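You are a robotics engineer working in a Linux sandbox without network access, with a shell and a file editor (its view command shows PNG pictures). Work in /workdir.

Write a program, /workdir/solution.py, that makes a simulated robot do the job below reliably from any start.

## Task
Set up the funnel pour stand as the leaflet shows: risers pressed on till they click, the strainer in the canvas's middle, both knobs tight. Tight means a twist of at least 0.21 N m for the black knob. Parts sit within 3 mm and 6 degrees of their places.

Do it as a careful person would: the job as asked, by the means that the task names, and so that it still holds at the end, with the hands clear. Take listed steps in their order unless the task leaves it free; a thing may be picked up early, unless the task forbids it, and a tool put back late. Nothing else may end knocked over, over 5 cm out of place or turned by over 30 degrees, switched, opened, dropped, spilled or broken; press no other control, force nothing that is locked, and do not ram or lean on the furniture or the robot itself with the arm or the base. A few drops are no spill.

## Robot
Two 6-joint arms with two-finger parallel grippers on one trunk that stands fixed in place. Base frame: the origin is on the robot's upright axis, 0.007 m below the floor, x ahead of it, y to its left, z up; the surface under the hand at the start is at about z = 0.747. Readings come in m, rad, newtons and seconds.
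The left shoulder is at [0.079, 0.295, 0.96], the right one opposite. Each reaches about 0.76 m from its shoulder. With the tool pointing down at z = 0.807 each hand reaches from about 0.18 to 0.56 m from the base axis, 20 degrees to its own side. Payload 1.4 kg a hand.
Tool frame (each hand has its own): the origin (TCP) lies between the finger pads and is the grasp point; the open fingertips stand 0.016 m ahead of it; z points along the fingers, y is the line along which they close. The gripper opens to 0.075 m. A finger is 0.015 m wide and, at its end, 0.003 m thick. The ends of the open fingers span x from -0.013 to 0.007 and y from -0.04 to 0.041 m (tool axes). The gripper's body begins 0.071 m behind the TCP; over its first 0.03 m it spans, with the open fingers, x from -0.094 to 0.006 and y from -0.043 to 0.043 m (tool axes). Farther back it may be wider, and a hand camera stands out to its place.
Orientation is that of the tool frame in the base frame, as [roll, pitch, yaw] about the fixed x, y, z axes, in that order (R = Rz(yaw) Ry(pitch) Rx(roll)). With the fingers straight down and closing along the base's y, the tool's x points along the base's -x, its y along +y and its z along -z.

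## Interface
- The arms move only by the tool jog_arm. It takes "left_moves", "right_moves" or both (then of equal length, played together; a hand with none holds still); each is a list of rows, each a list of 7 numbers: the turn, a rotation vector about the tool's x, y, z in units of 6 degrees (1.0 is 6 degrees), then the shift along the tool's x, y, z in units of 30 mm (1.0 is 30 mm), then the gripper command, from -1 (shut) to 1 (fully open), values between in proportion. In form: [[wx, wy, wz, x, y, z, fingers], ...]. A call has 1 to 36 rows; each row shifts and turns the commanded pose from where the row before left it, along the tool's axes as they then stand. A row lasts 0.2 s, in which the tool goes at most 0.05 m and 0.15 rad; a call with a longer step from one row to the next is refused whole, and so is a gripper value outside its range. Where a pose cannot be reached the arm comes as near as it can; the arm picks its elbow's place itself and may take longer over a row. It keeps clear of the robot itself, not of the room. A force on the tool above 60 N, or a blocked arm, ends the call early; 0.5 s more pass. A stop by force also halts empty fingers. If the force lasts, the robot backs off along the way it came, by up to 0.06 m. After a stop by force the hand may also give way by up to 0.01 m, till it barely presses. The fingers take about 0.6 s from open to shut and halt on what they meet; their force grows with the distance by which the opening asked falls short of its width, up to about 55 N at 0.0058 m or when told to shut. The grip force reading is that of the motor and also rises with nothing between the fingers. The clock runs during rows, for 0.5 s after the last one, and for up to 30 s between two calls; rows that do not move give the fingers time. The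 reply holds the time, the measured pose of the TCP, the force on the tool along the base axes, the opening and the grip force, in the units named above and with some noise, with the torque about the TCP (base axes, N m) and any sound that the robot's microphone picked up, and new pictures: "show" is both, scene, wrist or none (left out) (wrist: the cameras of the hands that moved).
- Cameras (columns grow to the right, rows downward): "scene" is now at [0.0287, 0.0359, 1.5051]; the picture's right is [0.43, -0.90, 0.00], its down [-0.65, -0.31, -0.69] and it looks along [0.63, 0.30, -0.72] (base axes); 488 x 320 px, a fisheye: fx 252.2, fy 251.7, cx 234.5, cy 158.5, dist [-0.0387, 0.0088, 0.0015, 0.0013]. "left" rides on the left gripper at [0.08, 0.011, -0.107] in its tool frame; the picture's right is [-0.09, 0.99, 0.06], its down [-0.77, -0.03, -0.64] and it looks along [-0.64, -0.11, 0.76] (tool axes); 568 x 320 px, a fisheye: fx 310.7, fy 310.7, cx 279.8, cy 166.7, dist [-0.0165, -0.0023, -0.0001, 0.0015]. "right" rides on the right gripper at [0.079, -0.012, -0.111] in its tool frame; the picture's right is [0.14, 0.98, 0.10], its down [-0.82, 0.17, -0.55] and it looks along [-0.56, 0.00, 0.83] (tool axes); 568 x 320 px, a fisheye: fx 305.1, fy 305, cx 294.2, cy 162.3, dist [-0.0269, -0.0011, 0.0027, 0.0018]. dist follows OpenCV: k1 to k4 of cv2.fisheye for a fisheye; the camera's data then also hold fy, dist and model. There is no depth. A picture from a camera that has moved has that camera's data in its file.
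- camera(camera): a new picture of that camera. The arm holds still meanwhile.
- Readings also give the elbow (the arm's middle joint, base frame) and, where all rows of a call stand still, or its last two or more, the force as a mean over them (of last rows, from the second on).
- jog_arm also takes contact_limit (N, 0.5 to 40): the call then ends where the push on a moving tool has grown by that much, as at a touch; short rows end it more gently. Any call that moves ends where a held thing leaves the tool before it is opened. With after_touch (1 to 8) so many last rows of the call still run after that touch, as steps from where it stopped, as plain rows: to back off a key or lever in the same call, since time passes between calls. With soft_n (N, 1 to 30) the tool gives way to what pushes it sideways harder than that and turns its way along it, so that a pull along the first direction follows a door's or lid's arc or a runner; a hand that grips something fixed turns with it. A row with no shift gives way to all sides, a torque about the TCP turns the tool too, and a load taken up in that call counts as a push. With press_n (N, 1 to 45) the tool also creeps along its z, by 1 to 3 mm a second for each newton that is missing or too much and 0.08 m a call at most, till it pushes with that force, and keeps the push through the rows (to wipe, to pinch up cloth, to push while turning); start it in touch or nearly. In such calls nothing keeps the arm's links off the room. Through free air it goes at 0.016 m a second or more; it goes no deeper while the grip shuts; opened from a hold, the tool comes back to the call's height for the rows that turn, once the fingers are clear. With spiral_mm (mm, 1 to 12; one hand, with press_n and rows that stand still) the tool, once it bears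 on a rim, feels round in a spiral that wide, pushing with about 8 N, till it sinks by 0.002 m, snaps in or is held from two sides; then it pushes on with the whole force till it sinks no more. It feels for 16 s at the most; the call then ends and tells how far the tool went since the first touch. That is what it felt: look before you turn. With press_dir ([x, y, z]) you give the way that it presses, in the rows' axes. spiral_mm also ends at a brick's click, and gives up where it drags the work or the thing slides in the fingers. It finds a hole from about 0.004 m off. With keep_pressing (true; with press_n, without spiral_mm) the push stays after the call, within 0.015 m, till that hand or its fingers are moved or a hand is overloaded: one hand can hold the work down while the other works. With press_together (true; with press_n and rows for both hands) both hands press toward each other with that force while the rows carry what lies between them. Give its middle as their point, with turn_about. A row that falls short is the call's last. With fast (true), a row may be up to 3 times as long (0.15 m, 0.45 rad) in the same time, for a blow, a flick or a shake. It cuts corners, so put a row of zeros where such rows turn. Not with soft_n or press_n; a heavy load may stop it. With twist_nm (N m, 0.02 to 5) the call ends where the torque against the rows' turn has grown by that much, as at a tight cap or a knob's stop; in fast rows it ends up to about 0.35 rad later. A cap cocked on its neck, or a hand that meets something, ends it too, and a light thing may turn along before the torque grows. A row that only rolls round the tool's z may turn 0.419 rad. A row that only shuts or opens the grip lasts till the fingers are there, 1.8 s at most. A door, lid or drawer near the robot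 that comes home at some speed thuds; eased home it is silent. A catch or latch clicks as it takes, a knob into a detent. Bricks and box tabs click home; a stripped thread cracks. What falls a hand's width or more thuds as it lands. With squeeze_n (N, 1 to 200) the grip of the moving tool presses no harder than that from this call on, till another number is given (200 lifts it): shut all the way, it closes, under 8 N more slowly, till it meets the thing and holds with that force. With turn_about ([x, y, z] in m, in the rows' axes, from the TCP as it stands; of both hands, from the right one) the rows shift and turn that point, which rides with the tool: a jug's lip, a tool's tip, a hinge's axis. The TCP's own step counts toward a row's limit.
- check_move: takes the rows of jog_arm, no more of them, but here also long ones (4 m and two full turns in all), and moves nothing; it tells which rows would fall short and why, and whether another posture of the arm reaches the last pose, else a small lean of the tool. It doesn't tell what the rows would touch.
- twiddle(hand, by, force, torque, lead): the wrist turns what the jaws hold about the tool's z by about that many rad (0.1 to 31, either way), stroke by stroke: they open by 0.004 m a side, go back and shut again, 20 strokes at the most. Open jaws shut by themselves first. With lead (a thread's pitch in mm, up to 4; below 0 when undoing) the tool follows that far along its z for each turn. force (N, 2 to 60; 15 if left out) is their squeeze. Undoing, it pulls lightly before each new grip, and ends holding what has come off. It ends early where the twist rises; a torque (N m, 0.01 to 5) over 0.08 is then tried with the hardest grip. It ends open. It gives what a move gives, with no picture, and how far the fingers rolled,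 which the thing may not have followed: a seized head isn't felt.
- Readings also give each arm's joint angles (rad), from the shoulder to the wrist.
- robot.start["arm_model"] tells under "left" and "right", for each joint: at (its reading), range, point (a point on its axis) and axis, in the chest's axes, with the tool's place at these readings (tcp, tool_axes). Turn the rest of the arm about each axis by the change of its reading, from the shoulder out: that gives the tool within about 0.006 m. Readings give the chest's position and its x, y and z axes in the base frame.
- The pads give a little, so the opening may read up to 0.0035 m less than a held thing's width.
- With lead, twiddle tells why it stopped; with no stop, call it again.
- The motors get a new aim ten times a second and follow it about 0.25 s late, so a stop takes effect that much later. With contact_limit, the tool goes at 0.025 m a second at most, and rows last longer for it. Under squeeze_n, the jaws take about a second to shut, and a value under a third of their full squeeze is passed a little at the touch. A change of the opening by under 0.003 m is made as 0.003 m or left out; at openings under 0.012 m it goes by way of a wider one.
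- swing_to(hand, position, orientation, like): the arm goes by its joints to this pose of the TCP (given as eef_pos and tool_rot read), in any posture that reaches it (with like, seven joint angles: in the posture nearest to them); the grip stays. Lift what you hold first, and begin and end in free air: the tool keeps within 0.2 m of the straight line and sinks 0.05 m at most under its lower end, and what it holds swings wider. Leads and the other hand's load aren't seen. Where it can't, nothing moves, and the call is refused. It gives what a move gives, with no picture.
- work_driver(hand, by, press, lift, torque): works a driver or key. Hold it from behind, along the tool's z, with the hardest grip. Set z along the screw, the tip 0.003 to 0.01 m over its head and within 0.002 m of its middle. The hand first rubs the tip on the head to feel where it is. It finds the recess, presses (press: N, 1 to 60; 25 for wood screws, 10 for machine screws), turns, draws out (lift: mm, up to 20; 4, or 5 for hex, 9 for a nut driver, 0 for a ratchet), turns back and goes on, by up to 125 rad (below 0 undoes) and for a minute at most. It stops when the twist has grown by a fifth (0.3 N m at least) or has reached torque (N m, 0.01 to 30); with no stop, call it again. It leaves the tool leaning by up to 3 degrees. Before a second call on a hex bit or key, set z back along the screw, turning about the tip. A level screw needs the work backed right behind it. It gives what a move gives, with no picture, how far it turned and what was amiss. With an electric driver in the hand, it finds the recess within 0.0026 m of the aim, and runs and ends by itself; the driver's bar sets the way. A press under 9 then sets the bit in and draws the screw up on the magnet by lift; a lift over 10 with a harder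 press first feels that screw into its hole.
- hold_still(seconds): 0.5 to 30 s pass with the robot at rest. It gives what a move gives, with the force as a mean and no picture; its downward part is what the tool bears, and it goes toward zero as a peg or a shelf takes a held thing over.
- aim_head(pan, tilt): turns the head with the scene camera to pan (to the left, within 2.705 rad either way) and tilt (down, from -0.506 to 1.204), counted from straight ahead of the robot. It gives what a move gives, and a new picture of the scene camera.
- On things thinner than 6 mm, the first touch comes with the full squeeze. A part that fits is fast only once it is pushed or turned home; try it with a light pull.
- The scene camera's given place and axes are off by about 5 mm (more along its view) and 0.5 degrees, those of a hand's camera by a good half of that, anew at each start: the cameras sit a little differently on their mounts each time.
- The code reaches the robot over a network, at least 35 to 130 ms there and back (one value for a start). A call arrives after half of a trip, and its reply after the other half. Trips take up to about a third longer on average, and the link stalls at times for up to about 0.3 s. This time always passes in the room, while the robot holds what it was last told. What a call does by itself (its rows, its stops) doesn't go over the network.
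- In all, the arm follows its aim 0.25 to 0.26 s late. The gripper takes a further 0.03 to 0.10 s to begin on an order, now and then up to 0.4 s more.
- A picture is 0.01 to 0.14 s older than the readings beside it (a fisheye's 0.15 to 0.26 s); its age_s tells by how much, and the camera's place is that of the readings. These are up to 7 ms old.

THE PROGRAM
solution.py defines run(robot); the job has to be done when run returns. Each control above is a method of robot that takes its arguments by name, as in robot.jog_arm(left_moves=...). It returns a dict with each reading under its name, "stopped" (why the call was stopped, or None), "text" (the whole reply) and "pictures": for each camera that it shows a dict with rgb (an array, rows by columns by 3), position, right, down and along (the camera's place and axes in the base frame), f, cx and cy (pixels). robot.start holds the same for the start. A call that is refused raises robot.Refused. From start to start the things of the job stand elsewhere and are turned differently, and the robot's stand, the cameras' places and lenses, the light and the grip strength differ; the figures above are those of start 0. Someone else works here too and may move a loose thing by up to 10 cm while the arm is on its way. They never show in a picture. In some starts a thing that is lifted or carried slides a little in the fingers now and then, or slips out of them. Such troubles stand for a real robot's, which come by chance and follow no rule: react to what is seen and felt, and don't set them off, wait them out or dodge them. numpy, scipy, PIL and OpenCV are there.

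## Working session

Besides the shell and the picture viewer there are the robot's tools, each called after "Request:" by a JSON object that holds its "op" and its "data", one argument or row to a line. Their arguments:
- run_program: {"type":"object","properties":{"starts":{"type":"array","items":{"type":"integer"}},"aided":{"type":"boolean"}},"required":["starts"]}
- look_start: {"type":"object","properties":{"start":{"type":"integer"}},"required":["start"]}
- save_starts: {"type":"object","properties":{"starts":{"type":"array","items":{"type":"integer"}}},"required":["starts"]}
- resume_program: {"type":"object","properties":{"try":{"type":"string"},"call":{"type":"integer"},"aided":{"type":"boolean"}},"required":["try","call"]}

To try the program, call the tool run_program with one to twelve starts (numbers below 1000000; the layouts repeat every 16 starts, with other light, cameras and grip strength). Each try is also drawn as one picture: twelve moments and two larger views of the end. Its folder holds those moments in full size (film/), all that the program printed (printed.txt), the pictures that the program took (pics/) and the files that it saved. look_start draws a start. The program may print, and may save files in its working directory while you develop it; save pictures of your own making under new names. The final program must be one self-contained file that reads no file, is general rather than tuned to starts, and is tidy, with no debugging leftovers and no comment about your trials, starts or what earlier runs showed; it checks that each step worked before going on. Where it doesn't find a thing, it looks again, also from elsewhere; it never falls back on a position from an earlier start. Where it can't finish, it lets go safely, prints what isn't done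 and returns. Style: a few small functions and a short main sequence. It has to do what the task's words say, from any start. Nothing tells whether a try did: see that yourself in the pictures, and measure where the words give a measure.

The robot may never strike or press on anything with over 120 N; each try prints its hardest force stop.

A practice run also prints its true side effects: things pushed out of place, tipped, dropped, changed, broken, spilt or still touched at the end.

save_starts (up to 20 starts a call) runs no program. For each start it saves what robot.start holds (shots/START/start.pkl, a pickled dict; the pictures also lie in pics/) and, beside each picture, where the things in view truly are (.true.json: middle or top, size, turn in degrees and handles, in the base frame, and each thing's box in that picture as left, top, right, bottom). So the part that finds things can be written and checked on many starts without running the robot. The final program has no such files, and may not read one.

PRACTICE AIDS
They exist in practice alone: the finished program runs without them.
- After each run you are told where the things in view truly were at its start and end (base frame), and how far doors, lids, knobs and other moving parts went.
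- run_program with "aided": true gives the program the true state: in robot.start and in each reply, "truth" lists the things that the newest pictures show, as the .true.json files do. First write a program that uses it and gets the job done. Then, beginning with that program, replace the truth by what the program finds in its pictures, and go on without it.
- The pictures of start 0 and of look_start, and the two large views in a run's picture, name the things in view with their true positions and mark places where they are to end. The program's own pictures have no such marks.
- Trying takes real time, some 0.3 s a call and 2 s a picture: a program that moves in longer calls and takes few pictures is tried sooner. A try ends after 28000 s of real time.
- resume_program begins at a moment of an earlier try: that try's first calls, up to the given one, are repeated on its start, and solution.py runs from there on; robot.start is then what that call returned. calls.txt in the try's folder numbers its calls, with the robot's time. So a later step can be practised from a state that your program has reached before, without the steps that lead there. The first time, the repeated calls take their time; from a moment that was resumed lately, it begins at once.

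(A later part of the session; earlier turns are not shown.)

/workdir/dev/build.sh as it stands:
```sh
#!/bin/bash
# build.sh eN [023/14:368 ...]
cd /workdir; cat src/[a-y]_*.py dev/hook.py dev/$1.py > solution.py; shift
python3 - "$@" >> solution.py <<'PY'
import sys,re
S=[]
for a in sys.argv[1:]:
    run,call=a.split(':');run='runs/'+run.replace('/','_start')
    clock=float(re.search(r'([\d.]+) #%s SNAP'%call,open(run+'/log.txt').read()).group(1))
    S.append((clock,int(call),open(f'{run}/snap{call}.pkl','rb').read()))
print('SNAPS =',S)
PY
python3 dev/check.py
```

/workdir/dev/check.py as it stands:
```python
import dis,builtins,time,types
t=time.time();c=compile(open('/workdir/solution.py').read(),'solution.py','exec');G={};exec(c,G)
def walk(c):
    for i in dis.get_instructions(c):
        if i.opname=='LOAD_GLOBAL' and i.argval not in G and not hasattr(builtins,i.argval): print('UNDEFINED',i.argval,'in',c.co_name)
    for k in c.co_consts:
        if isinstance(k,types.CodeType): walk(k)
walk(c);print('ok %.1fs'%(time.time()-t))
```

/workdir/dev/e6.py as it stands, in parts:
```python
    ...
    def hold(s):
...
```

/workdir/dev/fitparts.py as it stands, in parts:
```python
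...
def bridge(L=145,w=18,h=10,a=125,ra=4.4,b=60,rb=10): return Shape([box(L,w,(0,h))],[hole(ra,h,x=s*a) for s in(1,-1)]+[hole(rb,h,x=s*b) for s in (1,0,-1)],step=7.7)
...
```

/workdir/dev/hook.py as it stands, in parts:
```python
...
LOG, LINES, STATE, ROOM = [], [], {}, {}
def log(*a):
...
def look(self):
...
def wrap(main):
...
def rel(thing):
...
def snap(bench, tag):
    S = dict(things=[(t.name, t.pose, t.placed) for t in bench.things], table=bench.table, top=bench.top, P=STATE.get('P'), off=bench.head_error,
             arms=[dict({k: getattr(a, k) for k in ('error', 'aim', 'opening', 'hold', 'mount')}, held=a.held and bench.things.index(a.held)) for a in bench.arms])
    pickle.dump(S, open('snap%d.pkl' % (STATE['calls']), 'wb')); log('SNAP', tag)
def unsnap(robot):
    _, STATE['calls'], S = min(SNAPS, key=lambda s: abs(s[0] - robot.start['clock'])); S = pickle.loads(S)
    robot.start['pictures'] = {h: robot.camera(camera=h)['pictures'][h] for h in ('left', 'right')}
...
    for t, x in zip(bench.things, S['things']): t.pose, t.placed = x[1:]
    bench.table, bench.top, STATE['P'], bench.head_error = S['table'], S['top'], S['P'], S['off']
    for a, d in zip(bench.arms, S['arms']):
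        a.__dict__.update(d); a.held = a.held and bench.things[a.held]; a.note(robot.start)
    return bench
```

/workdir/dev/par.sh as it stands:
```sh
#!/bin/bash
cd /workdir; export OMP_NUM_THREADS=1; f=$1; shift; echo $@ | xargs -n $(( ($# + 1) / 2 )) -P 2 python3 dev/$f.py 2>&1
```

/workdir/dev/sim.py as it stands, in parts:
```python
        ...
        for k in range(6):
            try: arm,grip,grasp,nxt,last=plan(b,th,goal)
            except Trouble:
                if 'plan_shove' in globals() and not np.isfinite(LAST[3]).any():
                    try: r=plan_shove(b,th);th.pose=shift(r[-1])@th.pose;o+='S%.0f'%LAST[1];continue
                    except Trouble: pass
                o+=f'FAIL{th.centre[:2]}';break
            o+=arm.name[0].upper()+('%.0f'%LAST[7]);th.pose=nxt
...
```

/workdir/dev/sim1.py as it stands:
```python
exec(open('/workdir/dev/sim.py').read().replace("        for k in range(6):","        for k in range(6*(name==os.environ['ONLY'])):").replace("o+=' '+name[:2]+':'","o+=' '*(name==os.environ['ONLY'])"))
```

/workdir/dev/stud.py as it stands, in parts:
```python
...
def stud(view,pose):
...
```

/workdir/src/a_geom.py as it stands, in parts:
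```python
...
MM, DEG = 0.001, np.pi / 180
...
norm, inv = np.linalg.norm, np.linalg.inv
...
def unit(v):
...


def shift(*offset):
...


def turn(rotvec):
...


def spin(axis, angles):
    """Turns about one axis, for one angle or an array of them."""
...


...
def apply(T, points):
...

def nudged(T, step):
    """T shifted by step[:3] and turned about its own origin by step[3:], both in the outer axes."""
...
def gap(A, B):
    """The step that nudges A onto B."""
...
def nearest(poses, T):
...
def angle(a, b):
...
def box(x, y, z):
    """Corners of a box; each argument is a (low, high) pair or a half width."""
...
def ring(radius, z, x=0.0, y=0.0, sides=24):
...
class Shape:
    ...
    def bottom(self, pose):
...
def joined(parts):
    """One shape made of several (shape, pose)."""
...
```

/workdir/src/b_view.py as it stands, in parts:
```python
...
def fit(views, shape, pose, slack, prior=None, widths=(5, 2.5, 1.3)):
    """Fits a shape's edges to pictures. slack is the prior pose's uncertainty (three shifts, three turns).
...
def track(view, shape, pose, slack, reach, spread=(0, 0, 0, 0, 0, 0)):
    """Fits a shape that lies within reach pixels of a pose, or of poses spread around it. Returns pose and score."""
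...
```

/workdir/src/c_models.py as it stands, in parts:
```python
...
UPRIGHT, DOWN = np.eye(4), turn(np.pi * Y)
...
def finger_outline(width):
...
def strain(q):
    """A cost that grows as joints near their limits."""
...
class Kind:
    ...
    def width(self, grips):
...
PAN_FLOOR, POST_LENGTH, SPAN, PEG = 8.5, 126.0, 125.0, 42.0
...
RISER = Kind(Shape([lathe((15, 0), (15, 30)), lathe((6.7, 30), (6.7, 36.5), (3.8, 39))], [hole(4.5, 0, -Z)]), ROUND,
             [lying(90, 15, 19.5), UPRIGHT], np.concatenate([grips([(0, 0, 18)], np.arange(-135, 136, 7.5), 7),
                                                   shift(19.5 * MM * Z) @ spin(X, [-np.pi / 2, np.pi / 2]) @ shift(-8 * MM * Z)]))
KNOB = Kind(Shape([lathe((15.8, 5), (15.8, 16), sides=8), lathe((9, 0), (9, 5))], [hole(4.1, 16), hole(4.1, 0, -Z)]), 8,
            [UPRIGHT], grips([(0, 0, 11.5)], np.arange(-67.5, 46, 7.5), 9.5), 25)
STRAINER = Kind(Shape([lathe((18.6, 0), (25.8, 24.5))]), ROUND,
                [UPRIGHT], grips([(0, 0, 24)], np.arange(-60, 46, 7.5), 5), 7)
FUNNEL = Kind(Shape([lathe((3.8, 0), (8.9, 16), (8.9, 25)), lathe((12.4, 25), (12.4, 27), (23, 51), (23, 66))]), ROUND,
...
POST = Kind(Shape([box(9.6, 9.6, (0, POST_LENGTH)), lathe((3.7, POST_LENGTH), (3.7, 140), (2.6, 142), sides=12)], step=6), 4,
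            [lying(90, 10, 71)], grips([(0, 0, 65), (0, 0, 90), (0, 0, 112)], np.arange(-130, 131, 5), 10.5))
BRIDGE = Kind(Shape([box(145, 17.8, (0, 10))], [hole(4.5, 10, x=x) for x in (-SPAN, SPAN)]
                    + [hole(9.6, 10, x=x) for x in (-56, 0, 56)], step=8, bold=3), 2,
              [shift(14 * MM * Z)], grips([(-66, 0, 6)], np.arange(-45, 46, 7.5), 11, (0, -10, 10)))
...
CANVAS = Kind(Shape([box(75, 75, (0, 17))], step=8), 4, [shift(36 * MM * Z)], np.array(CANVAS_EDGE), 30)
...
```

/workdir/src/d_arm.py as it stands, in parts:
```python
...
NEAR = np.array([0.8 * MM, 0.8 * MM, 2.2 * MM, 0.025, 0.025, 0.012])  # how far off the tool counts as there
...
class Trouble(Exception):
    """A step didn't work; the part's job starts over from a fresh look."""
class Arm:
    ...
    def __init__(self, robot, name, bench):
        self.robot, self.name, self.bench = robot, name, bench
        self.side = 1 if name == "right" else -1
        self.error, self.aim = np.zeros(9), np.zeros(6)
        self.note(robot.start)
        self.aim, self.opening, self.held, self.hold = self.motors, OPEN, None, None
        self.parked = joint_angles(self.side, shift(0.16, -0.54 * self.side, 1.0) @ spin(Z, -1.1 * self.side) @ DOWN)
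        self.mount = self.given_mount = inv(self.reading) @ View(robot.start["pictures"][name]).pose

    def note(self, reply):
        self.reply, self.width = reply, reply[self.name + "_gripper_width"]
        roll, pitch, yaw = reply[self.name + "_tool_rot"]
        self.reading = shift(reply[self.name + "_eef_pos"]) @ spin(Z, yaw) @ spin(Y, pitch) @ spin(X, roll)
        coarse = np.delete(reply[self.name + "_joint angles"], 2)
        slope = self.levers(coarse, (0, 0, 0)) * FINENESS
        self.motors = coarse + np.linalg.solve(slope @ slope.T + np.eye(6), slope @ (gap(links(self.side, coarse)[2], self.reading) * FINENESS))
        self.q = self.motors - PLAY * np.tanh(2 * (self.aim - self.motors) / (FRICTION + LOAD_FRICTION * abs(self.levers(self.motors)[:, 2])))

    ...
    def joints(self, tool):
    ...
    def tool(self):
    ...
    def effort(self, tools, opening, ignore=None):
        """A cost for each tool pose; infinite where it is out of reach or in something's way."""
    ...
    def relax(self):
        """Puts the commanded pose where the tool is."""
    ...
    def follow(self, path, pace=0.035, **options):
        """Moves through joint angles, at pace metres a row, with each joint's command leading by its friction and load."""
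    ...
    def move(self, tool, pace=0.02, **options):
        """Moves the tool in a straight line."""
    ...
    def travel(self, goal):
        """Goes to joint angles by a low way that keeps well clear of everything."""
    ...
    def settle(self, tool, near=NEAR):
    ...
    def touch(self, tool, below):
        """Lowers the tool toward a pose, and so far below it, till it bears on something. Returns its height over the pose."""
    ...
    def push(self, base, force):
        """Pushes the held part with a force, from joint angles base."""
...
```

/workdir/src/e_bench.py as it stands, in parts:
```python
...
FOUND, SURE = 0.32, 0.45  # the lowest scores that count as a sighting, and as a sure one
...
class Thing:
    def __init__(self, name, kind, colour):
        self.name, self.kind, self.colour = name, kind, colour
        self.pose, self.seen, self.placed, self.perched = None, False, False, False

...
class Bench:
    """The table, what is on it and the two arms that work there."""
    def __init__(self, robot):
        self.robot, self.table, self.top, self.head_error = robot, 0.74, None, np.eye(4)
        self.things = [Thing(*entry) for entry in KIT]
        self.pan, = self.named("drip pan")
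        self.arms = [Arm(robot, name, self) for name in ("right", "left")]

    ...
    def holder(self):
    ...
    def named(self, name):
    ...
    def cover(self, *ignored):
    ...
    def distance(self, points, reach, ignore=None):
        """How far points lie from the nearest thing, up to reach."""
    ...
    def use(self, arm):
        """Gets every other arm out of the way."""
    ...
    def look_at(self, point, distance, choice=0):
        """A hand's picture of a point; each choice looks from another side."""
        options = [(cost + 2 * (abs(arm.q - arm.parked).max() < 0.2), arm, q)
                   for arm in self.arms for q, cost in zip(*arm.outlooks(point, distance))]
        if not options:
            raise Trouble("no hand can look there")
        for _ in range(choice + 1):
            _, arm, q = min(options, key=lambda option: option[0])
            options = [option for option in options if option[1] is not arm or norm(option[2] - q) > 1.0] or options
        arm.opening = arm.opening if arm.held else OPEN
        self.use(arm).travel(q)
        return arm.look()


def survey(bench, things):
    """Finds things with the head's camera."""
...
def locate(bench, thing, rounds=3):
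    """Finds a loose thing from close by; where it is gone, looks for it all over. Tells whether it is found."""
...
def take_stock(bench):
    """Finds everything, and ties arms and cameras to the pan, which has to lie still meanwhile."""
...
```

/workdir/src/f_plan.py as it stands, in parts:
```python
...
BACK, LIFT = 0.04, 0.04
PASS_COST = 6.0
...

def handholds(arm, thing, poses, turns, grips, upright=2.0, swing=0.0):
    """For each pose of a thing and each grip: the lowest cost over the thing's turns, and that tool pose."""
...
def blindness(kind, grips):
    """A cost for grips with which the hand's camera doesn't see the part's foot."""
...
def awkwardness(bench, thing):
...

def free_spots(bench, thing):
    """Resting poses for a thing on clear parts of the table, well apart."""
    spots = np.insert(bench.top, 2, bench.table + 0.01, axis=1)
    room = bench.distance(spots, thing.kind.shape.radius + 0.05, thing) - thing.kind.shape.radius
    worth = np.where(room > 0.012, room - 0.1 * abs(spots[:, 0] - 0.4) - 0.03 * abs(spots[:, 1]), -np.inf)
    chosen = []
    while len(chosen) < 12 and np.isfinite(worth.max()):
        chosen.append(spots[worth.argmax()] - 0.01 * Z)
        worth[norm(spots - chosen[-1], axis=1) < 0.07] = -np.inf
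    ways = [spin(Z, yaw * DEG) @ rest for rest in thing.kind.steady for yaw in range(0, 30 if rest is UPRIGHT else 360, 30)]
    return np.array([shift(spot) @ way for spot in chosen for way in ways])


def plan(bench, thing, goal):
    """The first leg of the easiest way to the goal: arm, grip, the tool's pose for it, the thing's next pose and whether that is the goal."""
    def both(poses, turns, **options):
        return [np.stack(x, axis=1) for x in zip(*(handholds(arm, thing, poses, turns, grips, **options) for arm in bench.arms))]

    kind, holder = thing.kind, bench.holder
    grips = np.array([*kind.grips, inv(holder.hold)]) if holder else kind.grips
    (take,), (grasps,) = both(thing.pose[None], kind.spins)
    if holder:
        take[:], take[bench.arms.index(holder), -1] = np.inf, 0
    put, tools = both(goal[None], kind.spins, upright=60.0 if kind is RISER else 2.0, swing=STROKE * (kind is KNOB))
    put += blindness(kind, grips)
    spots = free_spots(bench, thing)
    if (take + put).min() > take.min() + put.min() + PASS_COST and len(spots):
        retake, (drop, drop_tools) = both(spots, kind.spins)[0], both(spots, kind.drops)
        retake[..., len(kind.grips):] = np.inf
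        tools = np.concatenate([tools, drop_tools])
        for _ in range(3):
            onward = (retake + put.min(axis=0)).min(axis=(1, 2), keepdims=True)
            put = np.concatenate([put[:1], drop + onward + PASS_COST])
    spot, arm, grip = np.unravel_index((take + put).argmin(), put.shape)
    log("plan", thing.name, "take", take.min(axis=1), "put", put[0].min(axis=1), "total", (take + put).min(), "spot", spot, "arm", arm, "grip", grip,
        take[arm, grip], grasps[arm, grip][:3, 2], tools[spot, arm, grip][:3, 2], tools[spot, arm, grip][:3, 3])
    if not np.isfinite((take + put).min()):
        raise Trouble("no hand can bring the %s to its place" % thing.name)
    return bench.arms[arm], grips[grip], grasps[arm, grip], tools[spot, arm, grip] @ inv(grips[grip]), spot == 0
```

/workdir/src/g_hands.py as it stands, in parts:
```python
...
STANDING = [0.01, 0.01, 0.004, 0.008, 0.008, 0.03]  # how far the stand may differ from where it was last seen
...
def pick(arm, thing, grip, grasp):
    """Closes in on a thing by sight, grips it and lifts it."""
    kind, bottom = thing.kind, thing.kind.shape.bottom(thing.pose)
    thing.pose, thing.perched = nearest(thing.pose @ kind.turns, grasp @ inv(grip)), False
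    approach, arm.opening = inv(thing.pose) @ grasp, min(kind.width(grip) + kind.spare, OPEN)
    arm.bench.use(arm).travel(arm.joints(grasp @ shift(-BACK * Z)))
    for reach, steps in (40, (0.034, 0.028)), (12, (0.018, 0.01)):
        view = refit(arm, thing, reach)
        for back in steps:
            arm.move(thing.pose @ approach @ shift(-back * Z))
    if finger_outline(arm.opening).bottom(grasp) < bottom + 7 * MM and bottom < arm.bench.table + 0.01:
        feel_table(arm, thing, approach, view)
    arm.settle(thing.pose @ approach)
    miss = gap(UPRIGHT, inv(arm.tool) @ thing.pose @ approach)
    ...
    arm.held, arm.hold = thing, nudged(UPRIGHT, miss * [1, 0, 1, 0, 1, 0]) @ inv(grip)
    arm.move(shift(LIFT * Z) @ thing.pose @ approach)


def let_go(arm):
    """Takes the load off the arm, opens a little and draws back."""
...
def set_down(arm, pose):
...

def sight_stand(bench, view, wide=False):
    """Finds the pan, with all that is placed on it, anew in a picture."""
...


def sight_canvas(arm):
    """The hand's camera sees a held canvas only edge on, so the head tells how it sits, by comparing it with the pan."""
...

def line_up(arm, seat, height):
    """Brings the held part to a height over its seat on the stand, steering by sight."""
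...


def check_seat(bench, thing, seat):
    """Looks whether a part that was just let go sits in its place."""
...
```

```bash
cd /workdir && cp -r src /tmp/src_bak1 && cat > /tmp/ed.py <<'E'
exec(open('/workdir/dev/ed.py').read())
# ---- models
sub("grips([(0, 0, 11.5)], np.arange(-67.5, 46, 7.5), 9.5), 25)","grips([(0, 0, 11.5)], np.arange(-67.5, 46, 7.5), 9.5), 30)")
sub("grips([(0, 0, 24)], np.arange(-60, 46, 7.5), 5), 7)","grips([(0, 0, 24)], np.arange(-60, 53, 7.5), 5), 7)")
sub("grips([(0, 0, 65), (0, 0, 90), (0, 0, 112)], np.arange(-130, 131, 5), 10.5))",
    "np.concatenate([grips([(0, 0, 65), (0, 0, 90), (0, 0, 112)], np.arange(-130, 131, 5), 10.5),\n"
    "                                              grips([(0, 0, 20), (0, 0, 40)], (-115, -90, -65, 65, 90, 115), 10.5)]))")
# ---- arm
sub("        self.error, self.aim = np.zeros(9), np.zeros(6)","        self.error, self.aim, self.clicked = np.zeros(9), np.zeros(6), False")
sub('''        roll, pitch, yaw = reply[self.name + "_tool_rot"]''','''        self.clicked |= "snap" in reply["text"]
        roll, pitch, yaw = reply[self.name + "_tool_rot"]''')
sub("        self.pose, self.seen, self.placed, self.perched = None, False, False, False",
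    "        self.pose = self.origin = None\n        self.seen = self.placed = self.perched = self.badly_held = False")
sub('''        self.use(arm).travel(q)
        return arm.look()''','''        self.use(arm).travel(q)
        arm.relax()
        return arm.look()''')
sub('''        self.pan, = self.named("drip pan")''','''        self.pan, = self.named("drip pan")
        self.setbacks = 0''')
# ---- planner
sub("STROKE = np.pi / 4  # by which a hand goes round a knob",'''STROKE = np.pi / 4  # by which a hand must be able to go round a knob
PINCHES = np.concatenate([spin(Z, heading * DEG) @ grips([(0, 0, 4)], np.arange(-60, 61, 2.5), depth)
                          for heading in range(0, 360, 10) for depth in (11, 15)])''')
redef('def free_spots(','''
def pinches(bench, thing):
    """The handiest of all fingertip grips on a thing, for when no proper grip reaches it."""
    tips = inv(thing.pose) @ shift(thing.centre) @ PINCHES
    tips = tips[thing.kind.width(tips) < 0.06]
    cost = np.minimum(*(handholds(arm, thing, thing.pose[None], UPRIGHT[None], tips)[0][0] for arm in bench.arms))
    return tips[np.argsort(cost)[:5]]


def free_spots(bench, thing):
    """Resting poses for a thing on clear parts of the table, well apart."""
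    shape, spots = thing.kind.shape, np.insert(bench.top, 2, bench.table + 0.01, axis=1)
    worth = bench.distance(spots, shape.radius + 0.05, thing) - 0.1 * abs(spots[:, 0] - 0.4) - 0.03 * abs(spots[:, 1])
    ways = [spin(Z, yaw * DEG) @ rest for rest in thing.kind.steady for yaw in range(0, 30 if rest is UPRIGHT else 360, 30)]
    poses = []
    for _ in range(12):
        spot = spots[worth.argmax()] - 0.01 * Z
        worth[norm(spots - spot, axis=1) < 0.07] = -np.inf
        poses += [shift(spot) @ way for way in ways]
    poses = np.reshape(poses, (-1, 4, 4))
    return poses[bench.distance(apply(poses, shape.points[::5]), 0.02, thing).min(axis=1) > 0.016]
''')
sub('''    grips = np.array([*kind.grips, inv(holder.hold)]) if holder else kind.grips
''','''    extra = [inv(holder.hold)] if holder else pinches(bench, thing) if thing.badly_held else []
    grips = np.array([*kind.grips, *extra])
''')
sub('''    if holder:
        take[:], take''','''    take += bench.setbacks * np.random.default_rng(bench.setbacks).random(take.shape)  # a retry takes another grip
    if holder:
        take[:], take''')
sub('''    put += blindness(kind, grips)
''','''    put += blindness(kind, grips)
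    if thing.badly_held:
        put[..., len(kind.grips):] = np.inf
''')
# ---- hands
sub("    if finger_outline(arm.opening).bottom(grasp) < bottom + 7 * MM and bottom < arm.bench.table + 0.01:",
    "    if finger_outline(arm.opening).bottom(grasp) - 7 * MM < bottom < arm.bench.table + 0.01 and grasp[2, 0] > -0.65:")
sub('''    arm.move(shift(LIFT * Z) @ thing.pose @ approach)''','''    thing.origin = arm.tool @ arm.hold
    arm.move(shift(LIFT * Z) @ thing.pose @ approach)''')
redef('def sight_stand(','''
def sight_stand(bench, view, wide=False, felt=None):
    """Finds the pan, with all that is placed on it, anew in a picture; its height may be known by touch."""
    parts, last = [t for t in bench.things if t.placed], bench.pan.pose
    view.others = bench.cover(*parts)
    shape = joined([(t.kind.detail, inv(last) @ t.pose) for t in parts])
    level = shift(*last[:2, 3], felt or bench.table) @ spin(Z, np.arctan2(last[1, 0], last[0, 0]))
    slack = np.multiply(STANDING, [1, 1, 0.05 if felt else 1, 1, 1, 1])
    pose, score = max(track(view, shape, level, slack, 10, (0.014 * wide, 0.014 * wide, 0, 0, 0, 0)),
                      fit([view], shape, last, slack, level)[:2], key=lambda found: found[1])
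    log("anchor", score, gap(level, pose) * 1000, felt and (felt - last[2, 3]) * 1000)
    if score < FOUND:
        raise Trouble("the stand isn't where it was seen")
    bench.move(bench.pan, pose)
''')
redef('def line_up(','''
def over(arm, seat, height=0.0):
    """The tool's pose that has the held part at a height over a seat on the stand."""
    return arm.bench.pan.pose @ shift(height * Z) @ seat @ inv(arm.hold)


def off_seat(arm, seat):
    foot = shift(arm.held.kind.foot)
    return gap(seat @ foot, inv(arm.bench.pan.pose) @ arm.tool @ arm.hold @ foot)


def line_up(arm, seat, height):
    """Brings the held part to a height over its seat, steering by sight."""
    arm.travel(arm.joints(over(arm, seat, height + 0.015)))
    for attempt in range(5):
        sight_stand(arm.bench, arm.look(), attempt == 0)
        if arm.held.kind is CANVAS:
            sight_canvas(arm)
        miss = off_seat(arm, seat)
        log("line", miss * 1000, rel(arm.held))
        if attempt and norm(miss[:2]) < 0.002 + attempt * MM and miss[2] < height + 0.008:
            return
        arm.settle(over(arm, seat, height), NEAR * [1.5, 1.5, 2, 0.7, 0.7, 1])
    raise Trouble("the %s doesn't get over its place" % arm.held.name)


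def tap(arm, seat, offset=(0, 0, 0)):
    """Lowers the held part toward its seat. Returns the height at which it bears."""
    arm.touch(shift(offset) @ over(arm, seat), 5 * MM)
    log("felt", np.multiply(offset, 1000), off_seat(arm, seat) * 1000, rel(arm.held))
    return off_seat(arm, seat)[2]


def aim_anew(arm, seat, rim):
    """The held part bears on a rim of known height. That settles the depth, which a picture leaves open."""
    bench, height = arm.bench, off_seat(arm, seat)[2]
    arm.move(over(arm, seat, height + 6 * MM))
    if abs(height - rim) < 6 * MM:
        sight_stand(bench, arm.look(), felt=bench.pan.pose[2, 3] + height - rim + 0.7 * MM)
    log("anew", rel(arm.held))
''')
redef('def check_seat(','''
def is_seated(bench, thing, seat):
    """Looks whether a part that was let go sits in its place; if it sits close by, notes where."""
    seat = nearest(seat @ thing.kind.turns, inv(bench.pan.pose) @ thing.pose)
    shape, thing.pose, thing.placed = thing.kind.shape, bench.pan.pose @ seat, False
    for choice in range(2):
        view = bench.look_at(thing.centre, 0.18 + 0.7 * shape.radius, choice)
        sight_stand(bench, view, True)
        view.others, place = bench.cover(thing), bench.pan.pose @ seat
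        exact = fit([view], shape, place, [0.4 * MM] * 3 + [0.003] * 3, widths=(2, 1.3))[1]
        pose, score = track(view, shape, place, [0.01, 0.01, 0.002, 0.02, 0.02, 0.1], 20)
        miss = norm(gap(place, pose)[:2])
        log("check", thing.name, exact, score, gap(place, pose) * 1000, rel(thing))
        if score > FOUND and (miss > 1.8 * MM if thing.kind is STRAINER else score > exact + 0.15):
            thing.pose, thing.perched = pose, True
            return False
        if exact > FOUND - 0.05:
            return True
    return False
''')
E
python3 /tmp/ed.py; cat > src/h_steps.py <<'E'


# ---------------------------------------------------------------- the leaflet's steps

TAPS = MM * np.vstack([np.zeros((2, 3)), ring(1.6, 0, sides=6), ring(3.2, 0, sides=8)])
CANVAS_SEAT, STUD_TIP = 38.5 * MM, 6 * MM
NOTCH, TIGHT = np.pi / 16, 0.33  # a knob is turned notch by notch (rad) till its twist has grown by so much (N m)


def feel_in(arm, seat, rim):
    """Lowers the held part onto its seat; as long as it stays up on the rim, lifts it and tries again close by."""
    for count, offset in enumerate(TAPS):
        if count == 1:
            aim_anew(arm, seat, rim)
        arm.settle(shift(offset) @ over(arm, seat, rim + 6 * MM), NEAR * [1, 1, 1.3, 1.5, 1.5, 1])
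        if tap(arm, seat, offset) < rim / 2:
            return
    raise Trouble("the %s doesn't go in" % arm.held.name)


def press_riser(arm, seat):
    arm.clicked = False
    line_up(arm, seat, 0.018)
    feel_in(arm, seat, 0.0097)
    base = arm.q
    for force in (6, 12, 20, 28, 36, 44):
        if not arm.clicked:
            arm.push(base, -force * Z)
            log("push", force, off_seat(arm, seat) * 1000)
    arm.push(base, 0 * Z)
    if not arm.clicked:
        raise Trouble("the riser doesn't click")


def lay_canvas(arm, seat):
    """The hand can't lie flat so low. The far side is hooked behind the risers' nubs; then, as the hand sinks, the canvas prises the fingers apart."""
    flat = nearest(shift(CANVAS_SEAT * Z) @ CANVAS.turns, seat)
    tilted = flat @ shift(0.055 * X) @ spin(Y, angle(seat[:3, 2], Z)) @ shift(-0.052 * X)
    line_up(arm, tilted, 0.016)
    arm.settle(over(arm, tilted), 1.5 * NEAR)
    log("down", rel(arm.held))
    arm.grip(0, 5)
    start, end = arm.tool, over(arm, shift(-0.006 * flat[:3, 0]) @ seat, -0.003)
    for part in (0.25, 0.5, 0.75, 1, 1):
        arm.move(nudged(start, part * gap(start, end)), 0.005)
    log("hooked", rel(arm.held), arm.width, gap(arm.tool, end)[:3] * 1000)


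def stand_strainer(arm, seat):
    line_up(arm, seat, 0.009)
    tap(arm, seat)
    aim_anew(arm, seat, 0)
    for attempt in range(5):
        arm.settle(over(arm, seat, 4 * MM))
        arm.settle(over(arm, seat, 0.5 * MM), NEAR * [1, 1, 0.5, 1, 1, 2])
        log("set", off_seat(arm, seat) * 1000, rel(arm.held))
        if norm(off_seat(arm, seat)[:3] * [1, 1, 0.5]) < (1.1 + 0.2 * attempt) * MM:
            return


def stand_post(arm, seat):
    """The post goes in leaning, one corner first; drawn into the socket's corner, it is set upright."""
    def foot(lean, slide, height):
        tipped = shift((0.01 + slide) * corner) @ turn(lean * DEG * unit(np.cross(Z, corner))) @ shift(-0.01 * corner)
        return over(arm, seat @ tipped, height)

    for corner in sorted(box(1, 1, 0)[::2], key=lambda corner: -arm.hold[2, :3] @ corner):
        line_up(arm, seat, 0.036)
        arm.settle(foot(8, -3 * MM, 0.034), NEAR * 1.6)
        height = arm.touch(foot(8, -3 * MM, 0), -0.015)
        log("corner", corner, height * 1000, rel(arm.held))
        for lean, slide, sink in (8, 0, 2), (8, 3, 3), (4, 3, 4), (0, 2, 6), (0, 0, 9):
            arm.move(foot(lean, slide * MM, height - sink * MM), 0.004)
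        if tap(arm, seat) < 0.012:
            return
        arm.move(over(arm, seat, 0.045))
    raise Trouble("the post doesn't go in")


def lay_bridge(arm, seat):
    """The end that the camera sees goes on first. Held loosely, the other end is swung to and fro till it drops on its stud."""
    def swung(rise, swing=0, along=0):
        ends = spin(Z, swing / (2 * SPAN)) @ spin(Y, -rise / (2 * SPAN))
        return seat @ shift(BRIDGE.foot + along * MM * X) @ ends @ shift(-BRIDGE.foot)

    line_up(arm, swung(20), 0.024)
    feel_in(arm, swung(20), 0.016)
    arm.settle(over(arm, swung(12), 3 * MM), NEAR * [1, 1, 1, 0.6, 0.6, 0.4])
    arm.grip(0, 2)
    for swing, along in (0, 0), (6, 0), (-6, 0), (-6, 2), (6, 2), (6, -2), (-6, -2), (0, 0):
        arm.move(over(arm, swung(0, swing, along), 3 * MM), 0.003)
        log("swing", swing, off_seat(arm, seat) * 1000, rel(arm.held))


def takes_bridge_along(arm, seat):
    """Tries the held knob with a light pull: on its thread it lifts the bridge's end."""
    bench, low, (bridge,) = arm.bench, arm.tool, arm.bench.named("bridge")
    view = arm.look()
    view.others = bench.cover(bridge)
    before = track(view, BRIDGE.shape, bridge.pose, [0.005, 0.005, 0.001, 0.008, 0.008, 0.03], 10)[0]
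    arm.settle(shift(0.012 * Z) @ low, NEAR * [3, 3, 1.3, 2, 2, 3])
    view = arm.look()
    view.others, rise = bench.cover(bridge), arm.tool[2, 3] - low[2, 3]
    way = bench.pan.pose[:3, 0] * np.sign(seat[0, 3])
    lifted = nudged(before, rise * np.r_[Z / 2, np.cross(way, Z) / (2 * SPAN * MM)])
    stayed, came = (fit([view], BRIDGE.shape, pose, [0.5 * MM] * 3 + [0.003] * 3, widths=(2.5, 1.3))[1] for pose in (before, lifted))
    log("pull", rise * 1000, stayed, came, rel(arm.held), rel(bridge))
    return came > stayed or rise < 5 * MM


def screw_knob(arm, seat):
    """Starts the knob on its thread, then turns it down stroke by stroke till it is tight."""
    circle = seat @ spin(Z, -NOTCH * np.arange(48))
    cost = arm.effort(over(arm, circle), 0.055, arm.held) + strain(arm.joints(over(arm, circle, 0.03)))
    arc = circle[min((slice(first, first + count + 1) for first in range(0, 32, 2) for count in (4, 8, 12)),
                     key=lambda part: cost[part].max() - 4 * np.log(part.stop - part.start))]
    log("arc", len(arc), cost[:32:2])
    for count, offset in enumerate(TAPS[1:]):
        if count % 4 == 0:
            line_up(arm, arc[0], STUD_TIP + 0.01)
            tap(arm, arc[0])
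            aim_anew(arm, arc[0], STUD_TIP - 0.5 * MM)
        arm.settle(shift(offset) @ over(arm, arc[0], STUD_TIP + 5 * MM))
        height = tap(arm, arc[0], offset)
        arm.follow(arm.joints(shift(offset) @ over(arm, arc[1:], height - MM)))
        if takes_bridge_along(arm, seat):
            break
    else:
        raise Trouble("the knob doesn't catch its thread")
    arm.settle(over(arm, arc[-1], height), 2 * NEAR)
    twists = []
    while len(twists) * NOTCH < 16 * np.pi:
        level = height - min(1.25 * MM * len(twists) * NOTCH / (2 * np.pi), 5 * MM)
        arm.grip(0.055)
        arm.follow(arm.joints(over(arm, arc[::-1], level + 2 * MM)))
        arm.relax()
        arm.settle(over(arm, arc[0], level), NEAR * [2, 2, 0.8, 2, 2, 3])
        arm.grip(0, KNOB.squeeze)
        if arm.width < 0.025:
            raise Trouble("the knob has come off")
        for q in arm.joints(over(arm, arc[1:], level)):
            twists.append(arm.follow([q])[arm.name + "_moment"][2])
            if twists[-1] > np.median(twists) + TIGHT:
                log("tight", len(twists), np.median(twists), twists[-6:], rel(arm.held))
                return
        log("  stroke", twists[1 - len(arc):], arm.width, rel(arm.held))
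    raise Trouble("the knob doesn't get tight")


def hang_funnel(arm, seat):
    line_up(arm, seat, 0.034)
    feel_in(arm, seat, 0.0255)


# Each step: the part, its seats in the pan's frame (mm; the orange stripe is at -y) and how it goes on.
STEPS = [("riser", box(PEG, PEG, (PAN_FLOOR, PAN_FLOOR))[::2], press_riser),
         ("canvas", [(0, 0, 38.5)], lay_canvas),
         ("strainer", [(0, 0, 55.5)], stand_strainer),
         ("post", [(SPAN, 0, PAN_FLOOR), (-SPAN, 0, PAN_FLOOR)], stand_post),
         ("bridge", [(0, 0, 134.5)], lay_bridge),
         ("knob", [(SPAN, 0, 144.5), (-SPAN, 0, 144.5)], screw_knob),
         ("purple funnel", [(-56, 0, 119)], hang_funnel),
         ("white funnel", [(0, 0, 119)], hang_funnel),
         ("teal funnel", [(56, 0, 119)], hang_funnel)]
E
cat > src/i_main.py <<'E'


# ---------------------------------------------------------------- the job

def bring(bench, thing, seat):
    """Gets a thing into a hand that can take it to its seat. Returns that arm and the seat, turned to suit it."""
    for _ in range(6):
        if not bench.holder:
            if not (thing.perched or locate(bench, thing)):
                raise Trouble("the %s isn't to be found" % thing.name)
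            thing.badly_held = awkwardness(bench, thing) > 20
            arm, grip, grasp, _, _ = plan(bench, thing, bench.pan.pose @ seat)
            pick(arm, thing, grip, grasp)
        bench.holder.look()
        arm, _, _, pose, last = plan(bench, thing, bench.pan.pose @ seat)
        if last:
            snap(bench, "holding " + thing.name)
            return arm, inv(bench.pan.pose) @ pose
        set_down(arm, pose)
    raise Trouble("no good hold on the %s" % thing.name)


def recover(bench, put_back):
    """After a setback: gets the hands clear and finds the stand anew."""
    for arm in bench.arms:
        if abs(arm.q - arm.parked).max() > 0.2:
            arm.relax()
            if arm.held and (arm.opening or arm.width < 0.008):
                arm.held.pose, arm.held = arm.tool @ arm.hold, None
            if not (arm.held or arm.opening):
                arm.grip(arm.width + 0.014)
            arm.move(shift(0.03 * Z) @ arm.tool if arm.held else arm.tool @ shift(-BACK * Z))
    if bench.holder and put_back:
        set_down(bench.holder, bench.holder.held.origin)
    known = bench.pan.pose
    survey(bench, [bench.pan])
    if norm(gap(known, bench.pan.pose)[:2]) < 0.012:
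        bench.move(bench.pan, known)


def install(bench, name, seat, fasten):
    """Puts a part of that name on a seat, and starts over after each setback."""
    thing = None
    for bench.setbacks in range(8):
        try:
            if bench.setbacks and not thing.perched:
                recover(bench, bench.setbacks % 2 == 0 and thing.kind is not CANVAS)
            if not (bench.holder or thing and thing.perched):
                thing = min((t for t in bench.named(name) if not t.placed), key=lambda t: awkwardness(bench, t))
            arm, turned = bring(bench, thing, seat)
            fasten(arm, turned)
            let_go(arm)
            if thing.kind in (RISER, KNOB) or is_seated(bench, thing, seat):
                thing.pose, thing.placed = nearest(bench.pan.pose @ seat @ thing.kind.turns, thing.pose), True
                log("DONE", name, rel(thing))
                snap(bench, name)
                return
        except (Trouble, bench.robot.Refused) as trouble:
            log("SETBACK", name, trouble)
    raise Trouble("the %s isn't in its place" % name)


def run(robot):
    bench = unsnap(robot) if robot.start["clock"] > 5 else Bench(robot)
    STATE["bench"] = bench
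    try:
        if not bench.pan.placed:
            take_stock(bench)
            snap(bench, "calibrated")
        for name, places, fasten in STEPS:
            for place in sorted(np.multiply(places, MM), key=lambda place: -apply(bench.pan.pose, place)[0]):
                if not any(t.placed and norm(apply(bench.pan.pose, place) - t.pose[:3, 3]) < 0.01 for t in bench.named(name)):
                    install(bench, name, shift(place), fasten)
        print("The stand is set up.")
    except Trouble as trouble:
        print("Not finished:", trouble)
    bench.use(None)
E
cat > dev/full.py <<'E'
run = wrap(run)
E
cat > /tmp/ed.py <<'E'
exec(open('/workdir/dev/ed.py').read())
sub("things=[(t.name, t.pose, t.placed) for t in bench.things], table","things=[(t.name, t.pose, t.placed, t.origin) for t in bench.things], table")
sub("t.pose, t.placed = x[1:]","t.pose, t.placed, t.origin = (*x[1:], None)[:3]")
E
python3 /tmp/ed.py
python3 - <<'E'
s=open('/workdir/dev/sim.py').read()
s=s.replace("            try: arm,grip","            th.badly_held=awkwardness(b,th)>20;o+='P'*int(th.badly_held)\n            try: arm,grip")
i=s.index("                if 'plan_shove'");j=s.index("                o+=f'FAIL")
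open('/workdir/dev/sim.py','w').write(s[:i]+s[j:])
E
dev/build.sh full; dev/par.sh sim 2 3 7 10 12 5 | sort -n
```

```text
ok 0.7s
2: ri:R23L13/38 ri:R26R18/38 ri:R10L2/8 ri:PR22R15R7/23 ca:L25/60 st:R1/45 po:L2/65 po:PFAIL[0.54 0.31] br:L5/46 kn:R8L2/38 kn:R5/38 pu:R2/45 wh:R7/53 te:L2/45 19s
3: ri:R9L0/0 ri:R9R0/0 ri:R14R8R1/8 ri:R17R8R0/0 ca:R27/55 st:R0/15 po:L14L5/60 po:L3/55 br:R1/30 kn:R2/0 kn:R3/45 pu:R1/38 wh:L4/37 te:R0/23 28s
5: ri:R9L1/8 ri:R12L0/0 ri:R15R8R0/0 ri:R19R8R0/0 ca:L25/61 st:R0/23 po:R4/45 po:L8L2/70 br:R1/38 kn:R1/15 kn:L2/15 pu:R2/38 wh:L1/38 te:R0/23 28s
7: ri:R18R8/30 ri:R19R10/30 ri:R8R0/0 ri:PR15R9R1/8 ca:L24/65 st:R1/30 po:R11R3/55 po:L2/65 br:L1/45 kn:R1/30 kn:PFAIL[ 0.76 -0.43] pu:R1/38 wh:R3/60 te:R1/38 13s
10: ri:R24L13/38 ri:R19L7/23 ri:R13R4/15 ri:R17R8L0/0 ca:R24/65 st:R1/38 po:L4/65 po:L3/65 br:L1/38 kn:R8R2/45 kn:PFAIL[ 0.78 -0.25] pu:R2/53 wh:R2/53 te:R2/45 22s
12: ri:R14R6/23 ri:R22R10/30 ri:R8R0/0 ri:R22R10R2/8 ca:L25/61 st:PR12R1/30 po:R3/50 po:L6/70 br:R1/31 kn:R1/23 kn:R5/45 pu:R1/38 wh:R1/38 te:R1/30 13s
```

```bash
cd /workdir && ls && wc -l src/*.py && cat dev/build.sh && cat dev/hook.py && cat dev/L.sh
```

```text
dev
pics
runs
shots
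solution.py
src
start0
  159 src/a_geom.py
  229 src/b_view.py
  152 src/c_models.py
  216 src/d_arm.py
  252 src/e_bench.py
   90 src/f_plan.py
  159 src/g_hands.py
  164 src/h_steps.py
   77 src/i_main.py
 1498 total
#!/bin/bash
# build.sh eN [023/14:368 ...]
cd /workdir; cat src/[a-y]_*.py dev/hook.py dev/$1.py > solution.py; shift
python3 - "$@" >> solution.py <<'PY'
import sys,re
S=[]
for a in sys.argv[1:]:
    run,call=a.split(':');run='runs/'+run.replace('/','_start')
    clock=float(re.search(r'([\d.]+) #%s SNAP'%call,open(run+'/log.txt').read()).group(1))
    S.append((clock,int(call),open(f'{run}/snap{call}.pkl','rb').read()))
print('SNAPS =',S)
PY
python3 dev/check.py

# ---- development hooks
import pickle, time, traceback
np.set_printoptions(precision=2, suppress=True, linewidth=220)
np.set_printoptions(precision=1)
LOG, LINES, STATE, ROOM = [], [], {}, {}
def log(*a):
    LINES.append("%6.1f #%d " % (STATE.get('clock', 0), STATE.get('calls', 0)) + " ".join("%.3f" % x if isinstance(x, float) else str(x) for x in a))
class Spy:
    def __init__(s, robot): s.r = robot; s.start = robot.start; s.Refused = robot.Refused; s.see(robot.start)
    def see(s, r):
        STATE['clock'] = r.get('clock', STATE.get('clock', 0))
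        if r.get('truth'):
            STATE['truth'] = r['truth']
            for t in r['truth']:
                if t['name'] == 'drip pan': STATE['P'] = true_pose(t, PAN)
    def __getattr__(s, n):
        def call(**k):
            STATE['calls'] = STATE.get('calls', 0) + 1
            if LOG and 'things' in LOG[-1]: LOG[-1]['after'] = [(t.name, t.pose) for t in STATE['bench'].things]
            r = getattr(s.r, n)(**k); s.see(r)
            LOG.append(dict(n=n, k=k, r=r, i=STATE['calls']))
            if 'clock' in r:
                extra = [l for l in r['text'].split('\n') if not l.startswith(('clock', 'left_', 'right_', 'chest', 'head', 'left joints', 'right joints'))]
                if extra: log('   >', n, ' | '.join(extra))
            return r
        return call
_look = Arm.look
def look(self):
    v = _look(self); b = STATE['bench'] = self.bench
    LOG[-1].update(pose=v.pose, tool=self.tool, width=self.width, q=self.q, aim=self.aim, mount=self.mount, table=b.table, things=[(t.name, t.pose) for t in b.things], tag=STATE.get('tag'), held=self.held and self.held.name, hold=self.hold)
    return v
Arm.look = look
def true_pose(t, kind):
    return shift(t['centre']) @ spin(Z, (t['yaw'] + (180 if kind is POST else 0)) * DEG) @ spin(Y, t['tilt'] * DEG) @ shift(-kind.shape.centre[2] * Z)
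KINDS = {'drip pan': PAN, 'primed canvas': CANVAS, 'pink strainer': STRAINER, 'square post': POST, 'oak bridge': BRIDGE, 'purple funnel': FUNNEL, 'white funnel': FUNNEL, 'teal funnel': FUNNEL, 'yellow riser': RISER, 'black knob': KNOB, 'funnel stand': STAND}
def wrap(main):
    def run(robot):
        try: main(Spy(robot))
        except Exception: print(traceback.format_exc().split('\n')[-2][:100]); log(' / '.join(l.strip()[20:] for l in traceback.format_exc().split('\n') if 'File' in l), traceback.format_exc().split('\n')[-2])
        finally:
            log('cpu', time.process_time())
            open('log.txt', 'w').write("\n".join(LINES) + "\n"); pickle.dump(LOG, open('log.pkl', 'wb'))
    return run
PANS = [(.50,.19),(.45,-.01),(.59,.04),(.42,.065),(.54,-.02),(.45,.05),(.50,.25),(.56,-.06),(.54,-.10),(.56,.03),(.56,.045),(.40,.11),(.555,-.07),(.45,.03),(.46,.03),(.47,.08)]
YAWS = [-89,-84,88,-91,83,-83,-73,-79,-88,-74,-77,-87,-90,90,76,-97]
def layout(P):
    return int(np.argmin(norm(np.array(PANS) - P[:2, 3], axis=1) * 300 + abs(np.array(YAWS) - np.arctan2(P[1, 0], P[0, 0]) / DEG)))
def truly(thing):
    c = [true_pose(t, thing.kind) for t in STATE.get('truth', []) if thing.name in t['name']]
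    return min(c, key=lambda T: norm(T[:3, 3] - thing.pose[:3, 3])) if c else None
def rel(thing):
    T = truly(thing)
    if T is None or 'P' not in STATE: return ''
    T = inv(STATE['P']) @ T
    b = STATE['bench']; c = thing.kind.shape.centre; B = inv(b.pan.pose) @ (b.holder.tool @ b.holder.hold if b.holder and b.holder.held is thing else thing.pose)
    return 'TRUE %s tilt %.0f yaw %.0f ERR %s' % ((apply(T, c) - c).round(4) * 1000, angle(T[:3, 2], Z) / DEG, np.arctan2(T[1, 0], T[0, 0]) / DEG, (apply(B, c) - apply(T, c)).round(4) * 1000)
def snap(bench, tag):
    S = dict(things=[(t.name, t.pose, t.placed, t.origin) for t in bench.things], table=bench.table, top=bench.top, P=STATE.get('P'), off=bench.head_error,
             arms=[dict({k: getattr(a, k) for k in ('error', 'aim', 'opening', 'hold', 'mount')}, held=a.held and bench.things.index(a.held)) for a in bench.arms])
    pickle.dump(S, open('snap%d.pkl' % (STATE['calls']), 'wb')); log('SNAP', tag)
def unsnap(robot):
    _, STATE['calls'], S = min(SNAPS, key=lambda s: abs(s[0] - robot.start['clock'])); S = pickle.loads(S)
    robot.start['pictures'] = {h: robot.camera(camera=h)['pictures'][h] for h in ('left', 'right')}
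    STATE['bench'] = bench = Bench(robot); bench.things += [Thing('support', k, None) for k in (REST, TRESTLE)]
    for t, x in zip(bench.things, S['things']): t.pose, t.placed, t.origin = (*x[1:], None)[:3]
    bench.table, bench.top, STATE['P'], bench.head_error = S['table'], S['top'], S['P'], S['off']
    for a, d in zip(bench.arms, S['arms']):
        a.__dict__.update(d); a.held = a.held and bench.things[a.held]; a.note(robot.start)
    return bench
#!/bin/bash
# L.sh run/start pattern [tail]
grep -E "$2" /workdir/runs/${1/\//_start}/log.txt | cut -c8- | tr -s ' ' | sed 's/array//g; s/\[ /[/g' | cut -c1-${4:-190} | tail -${3:-40}
```

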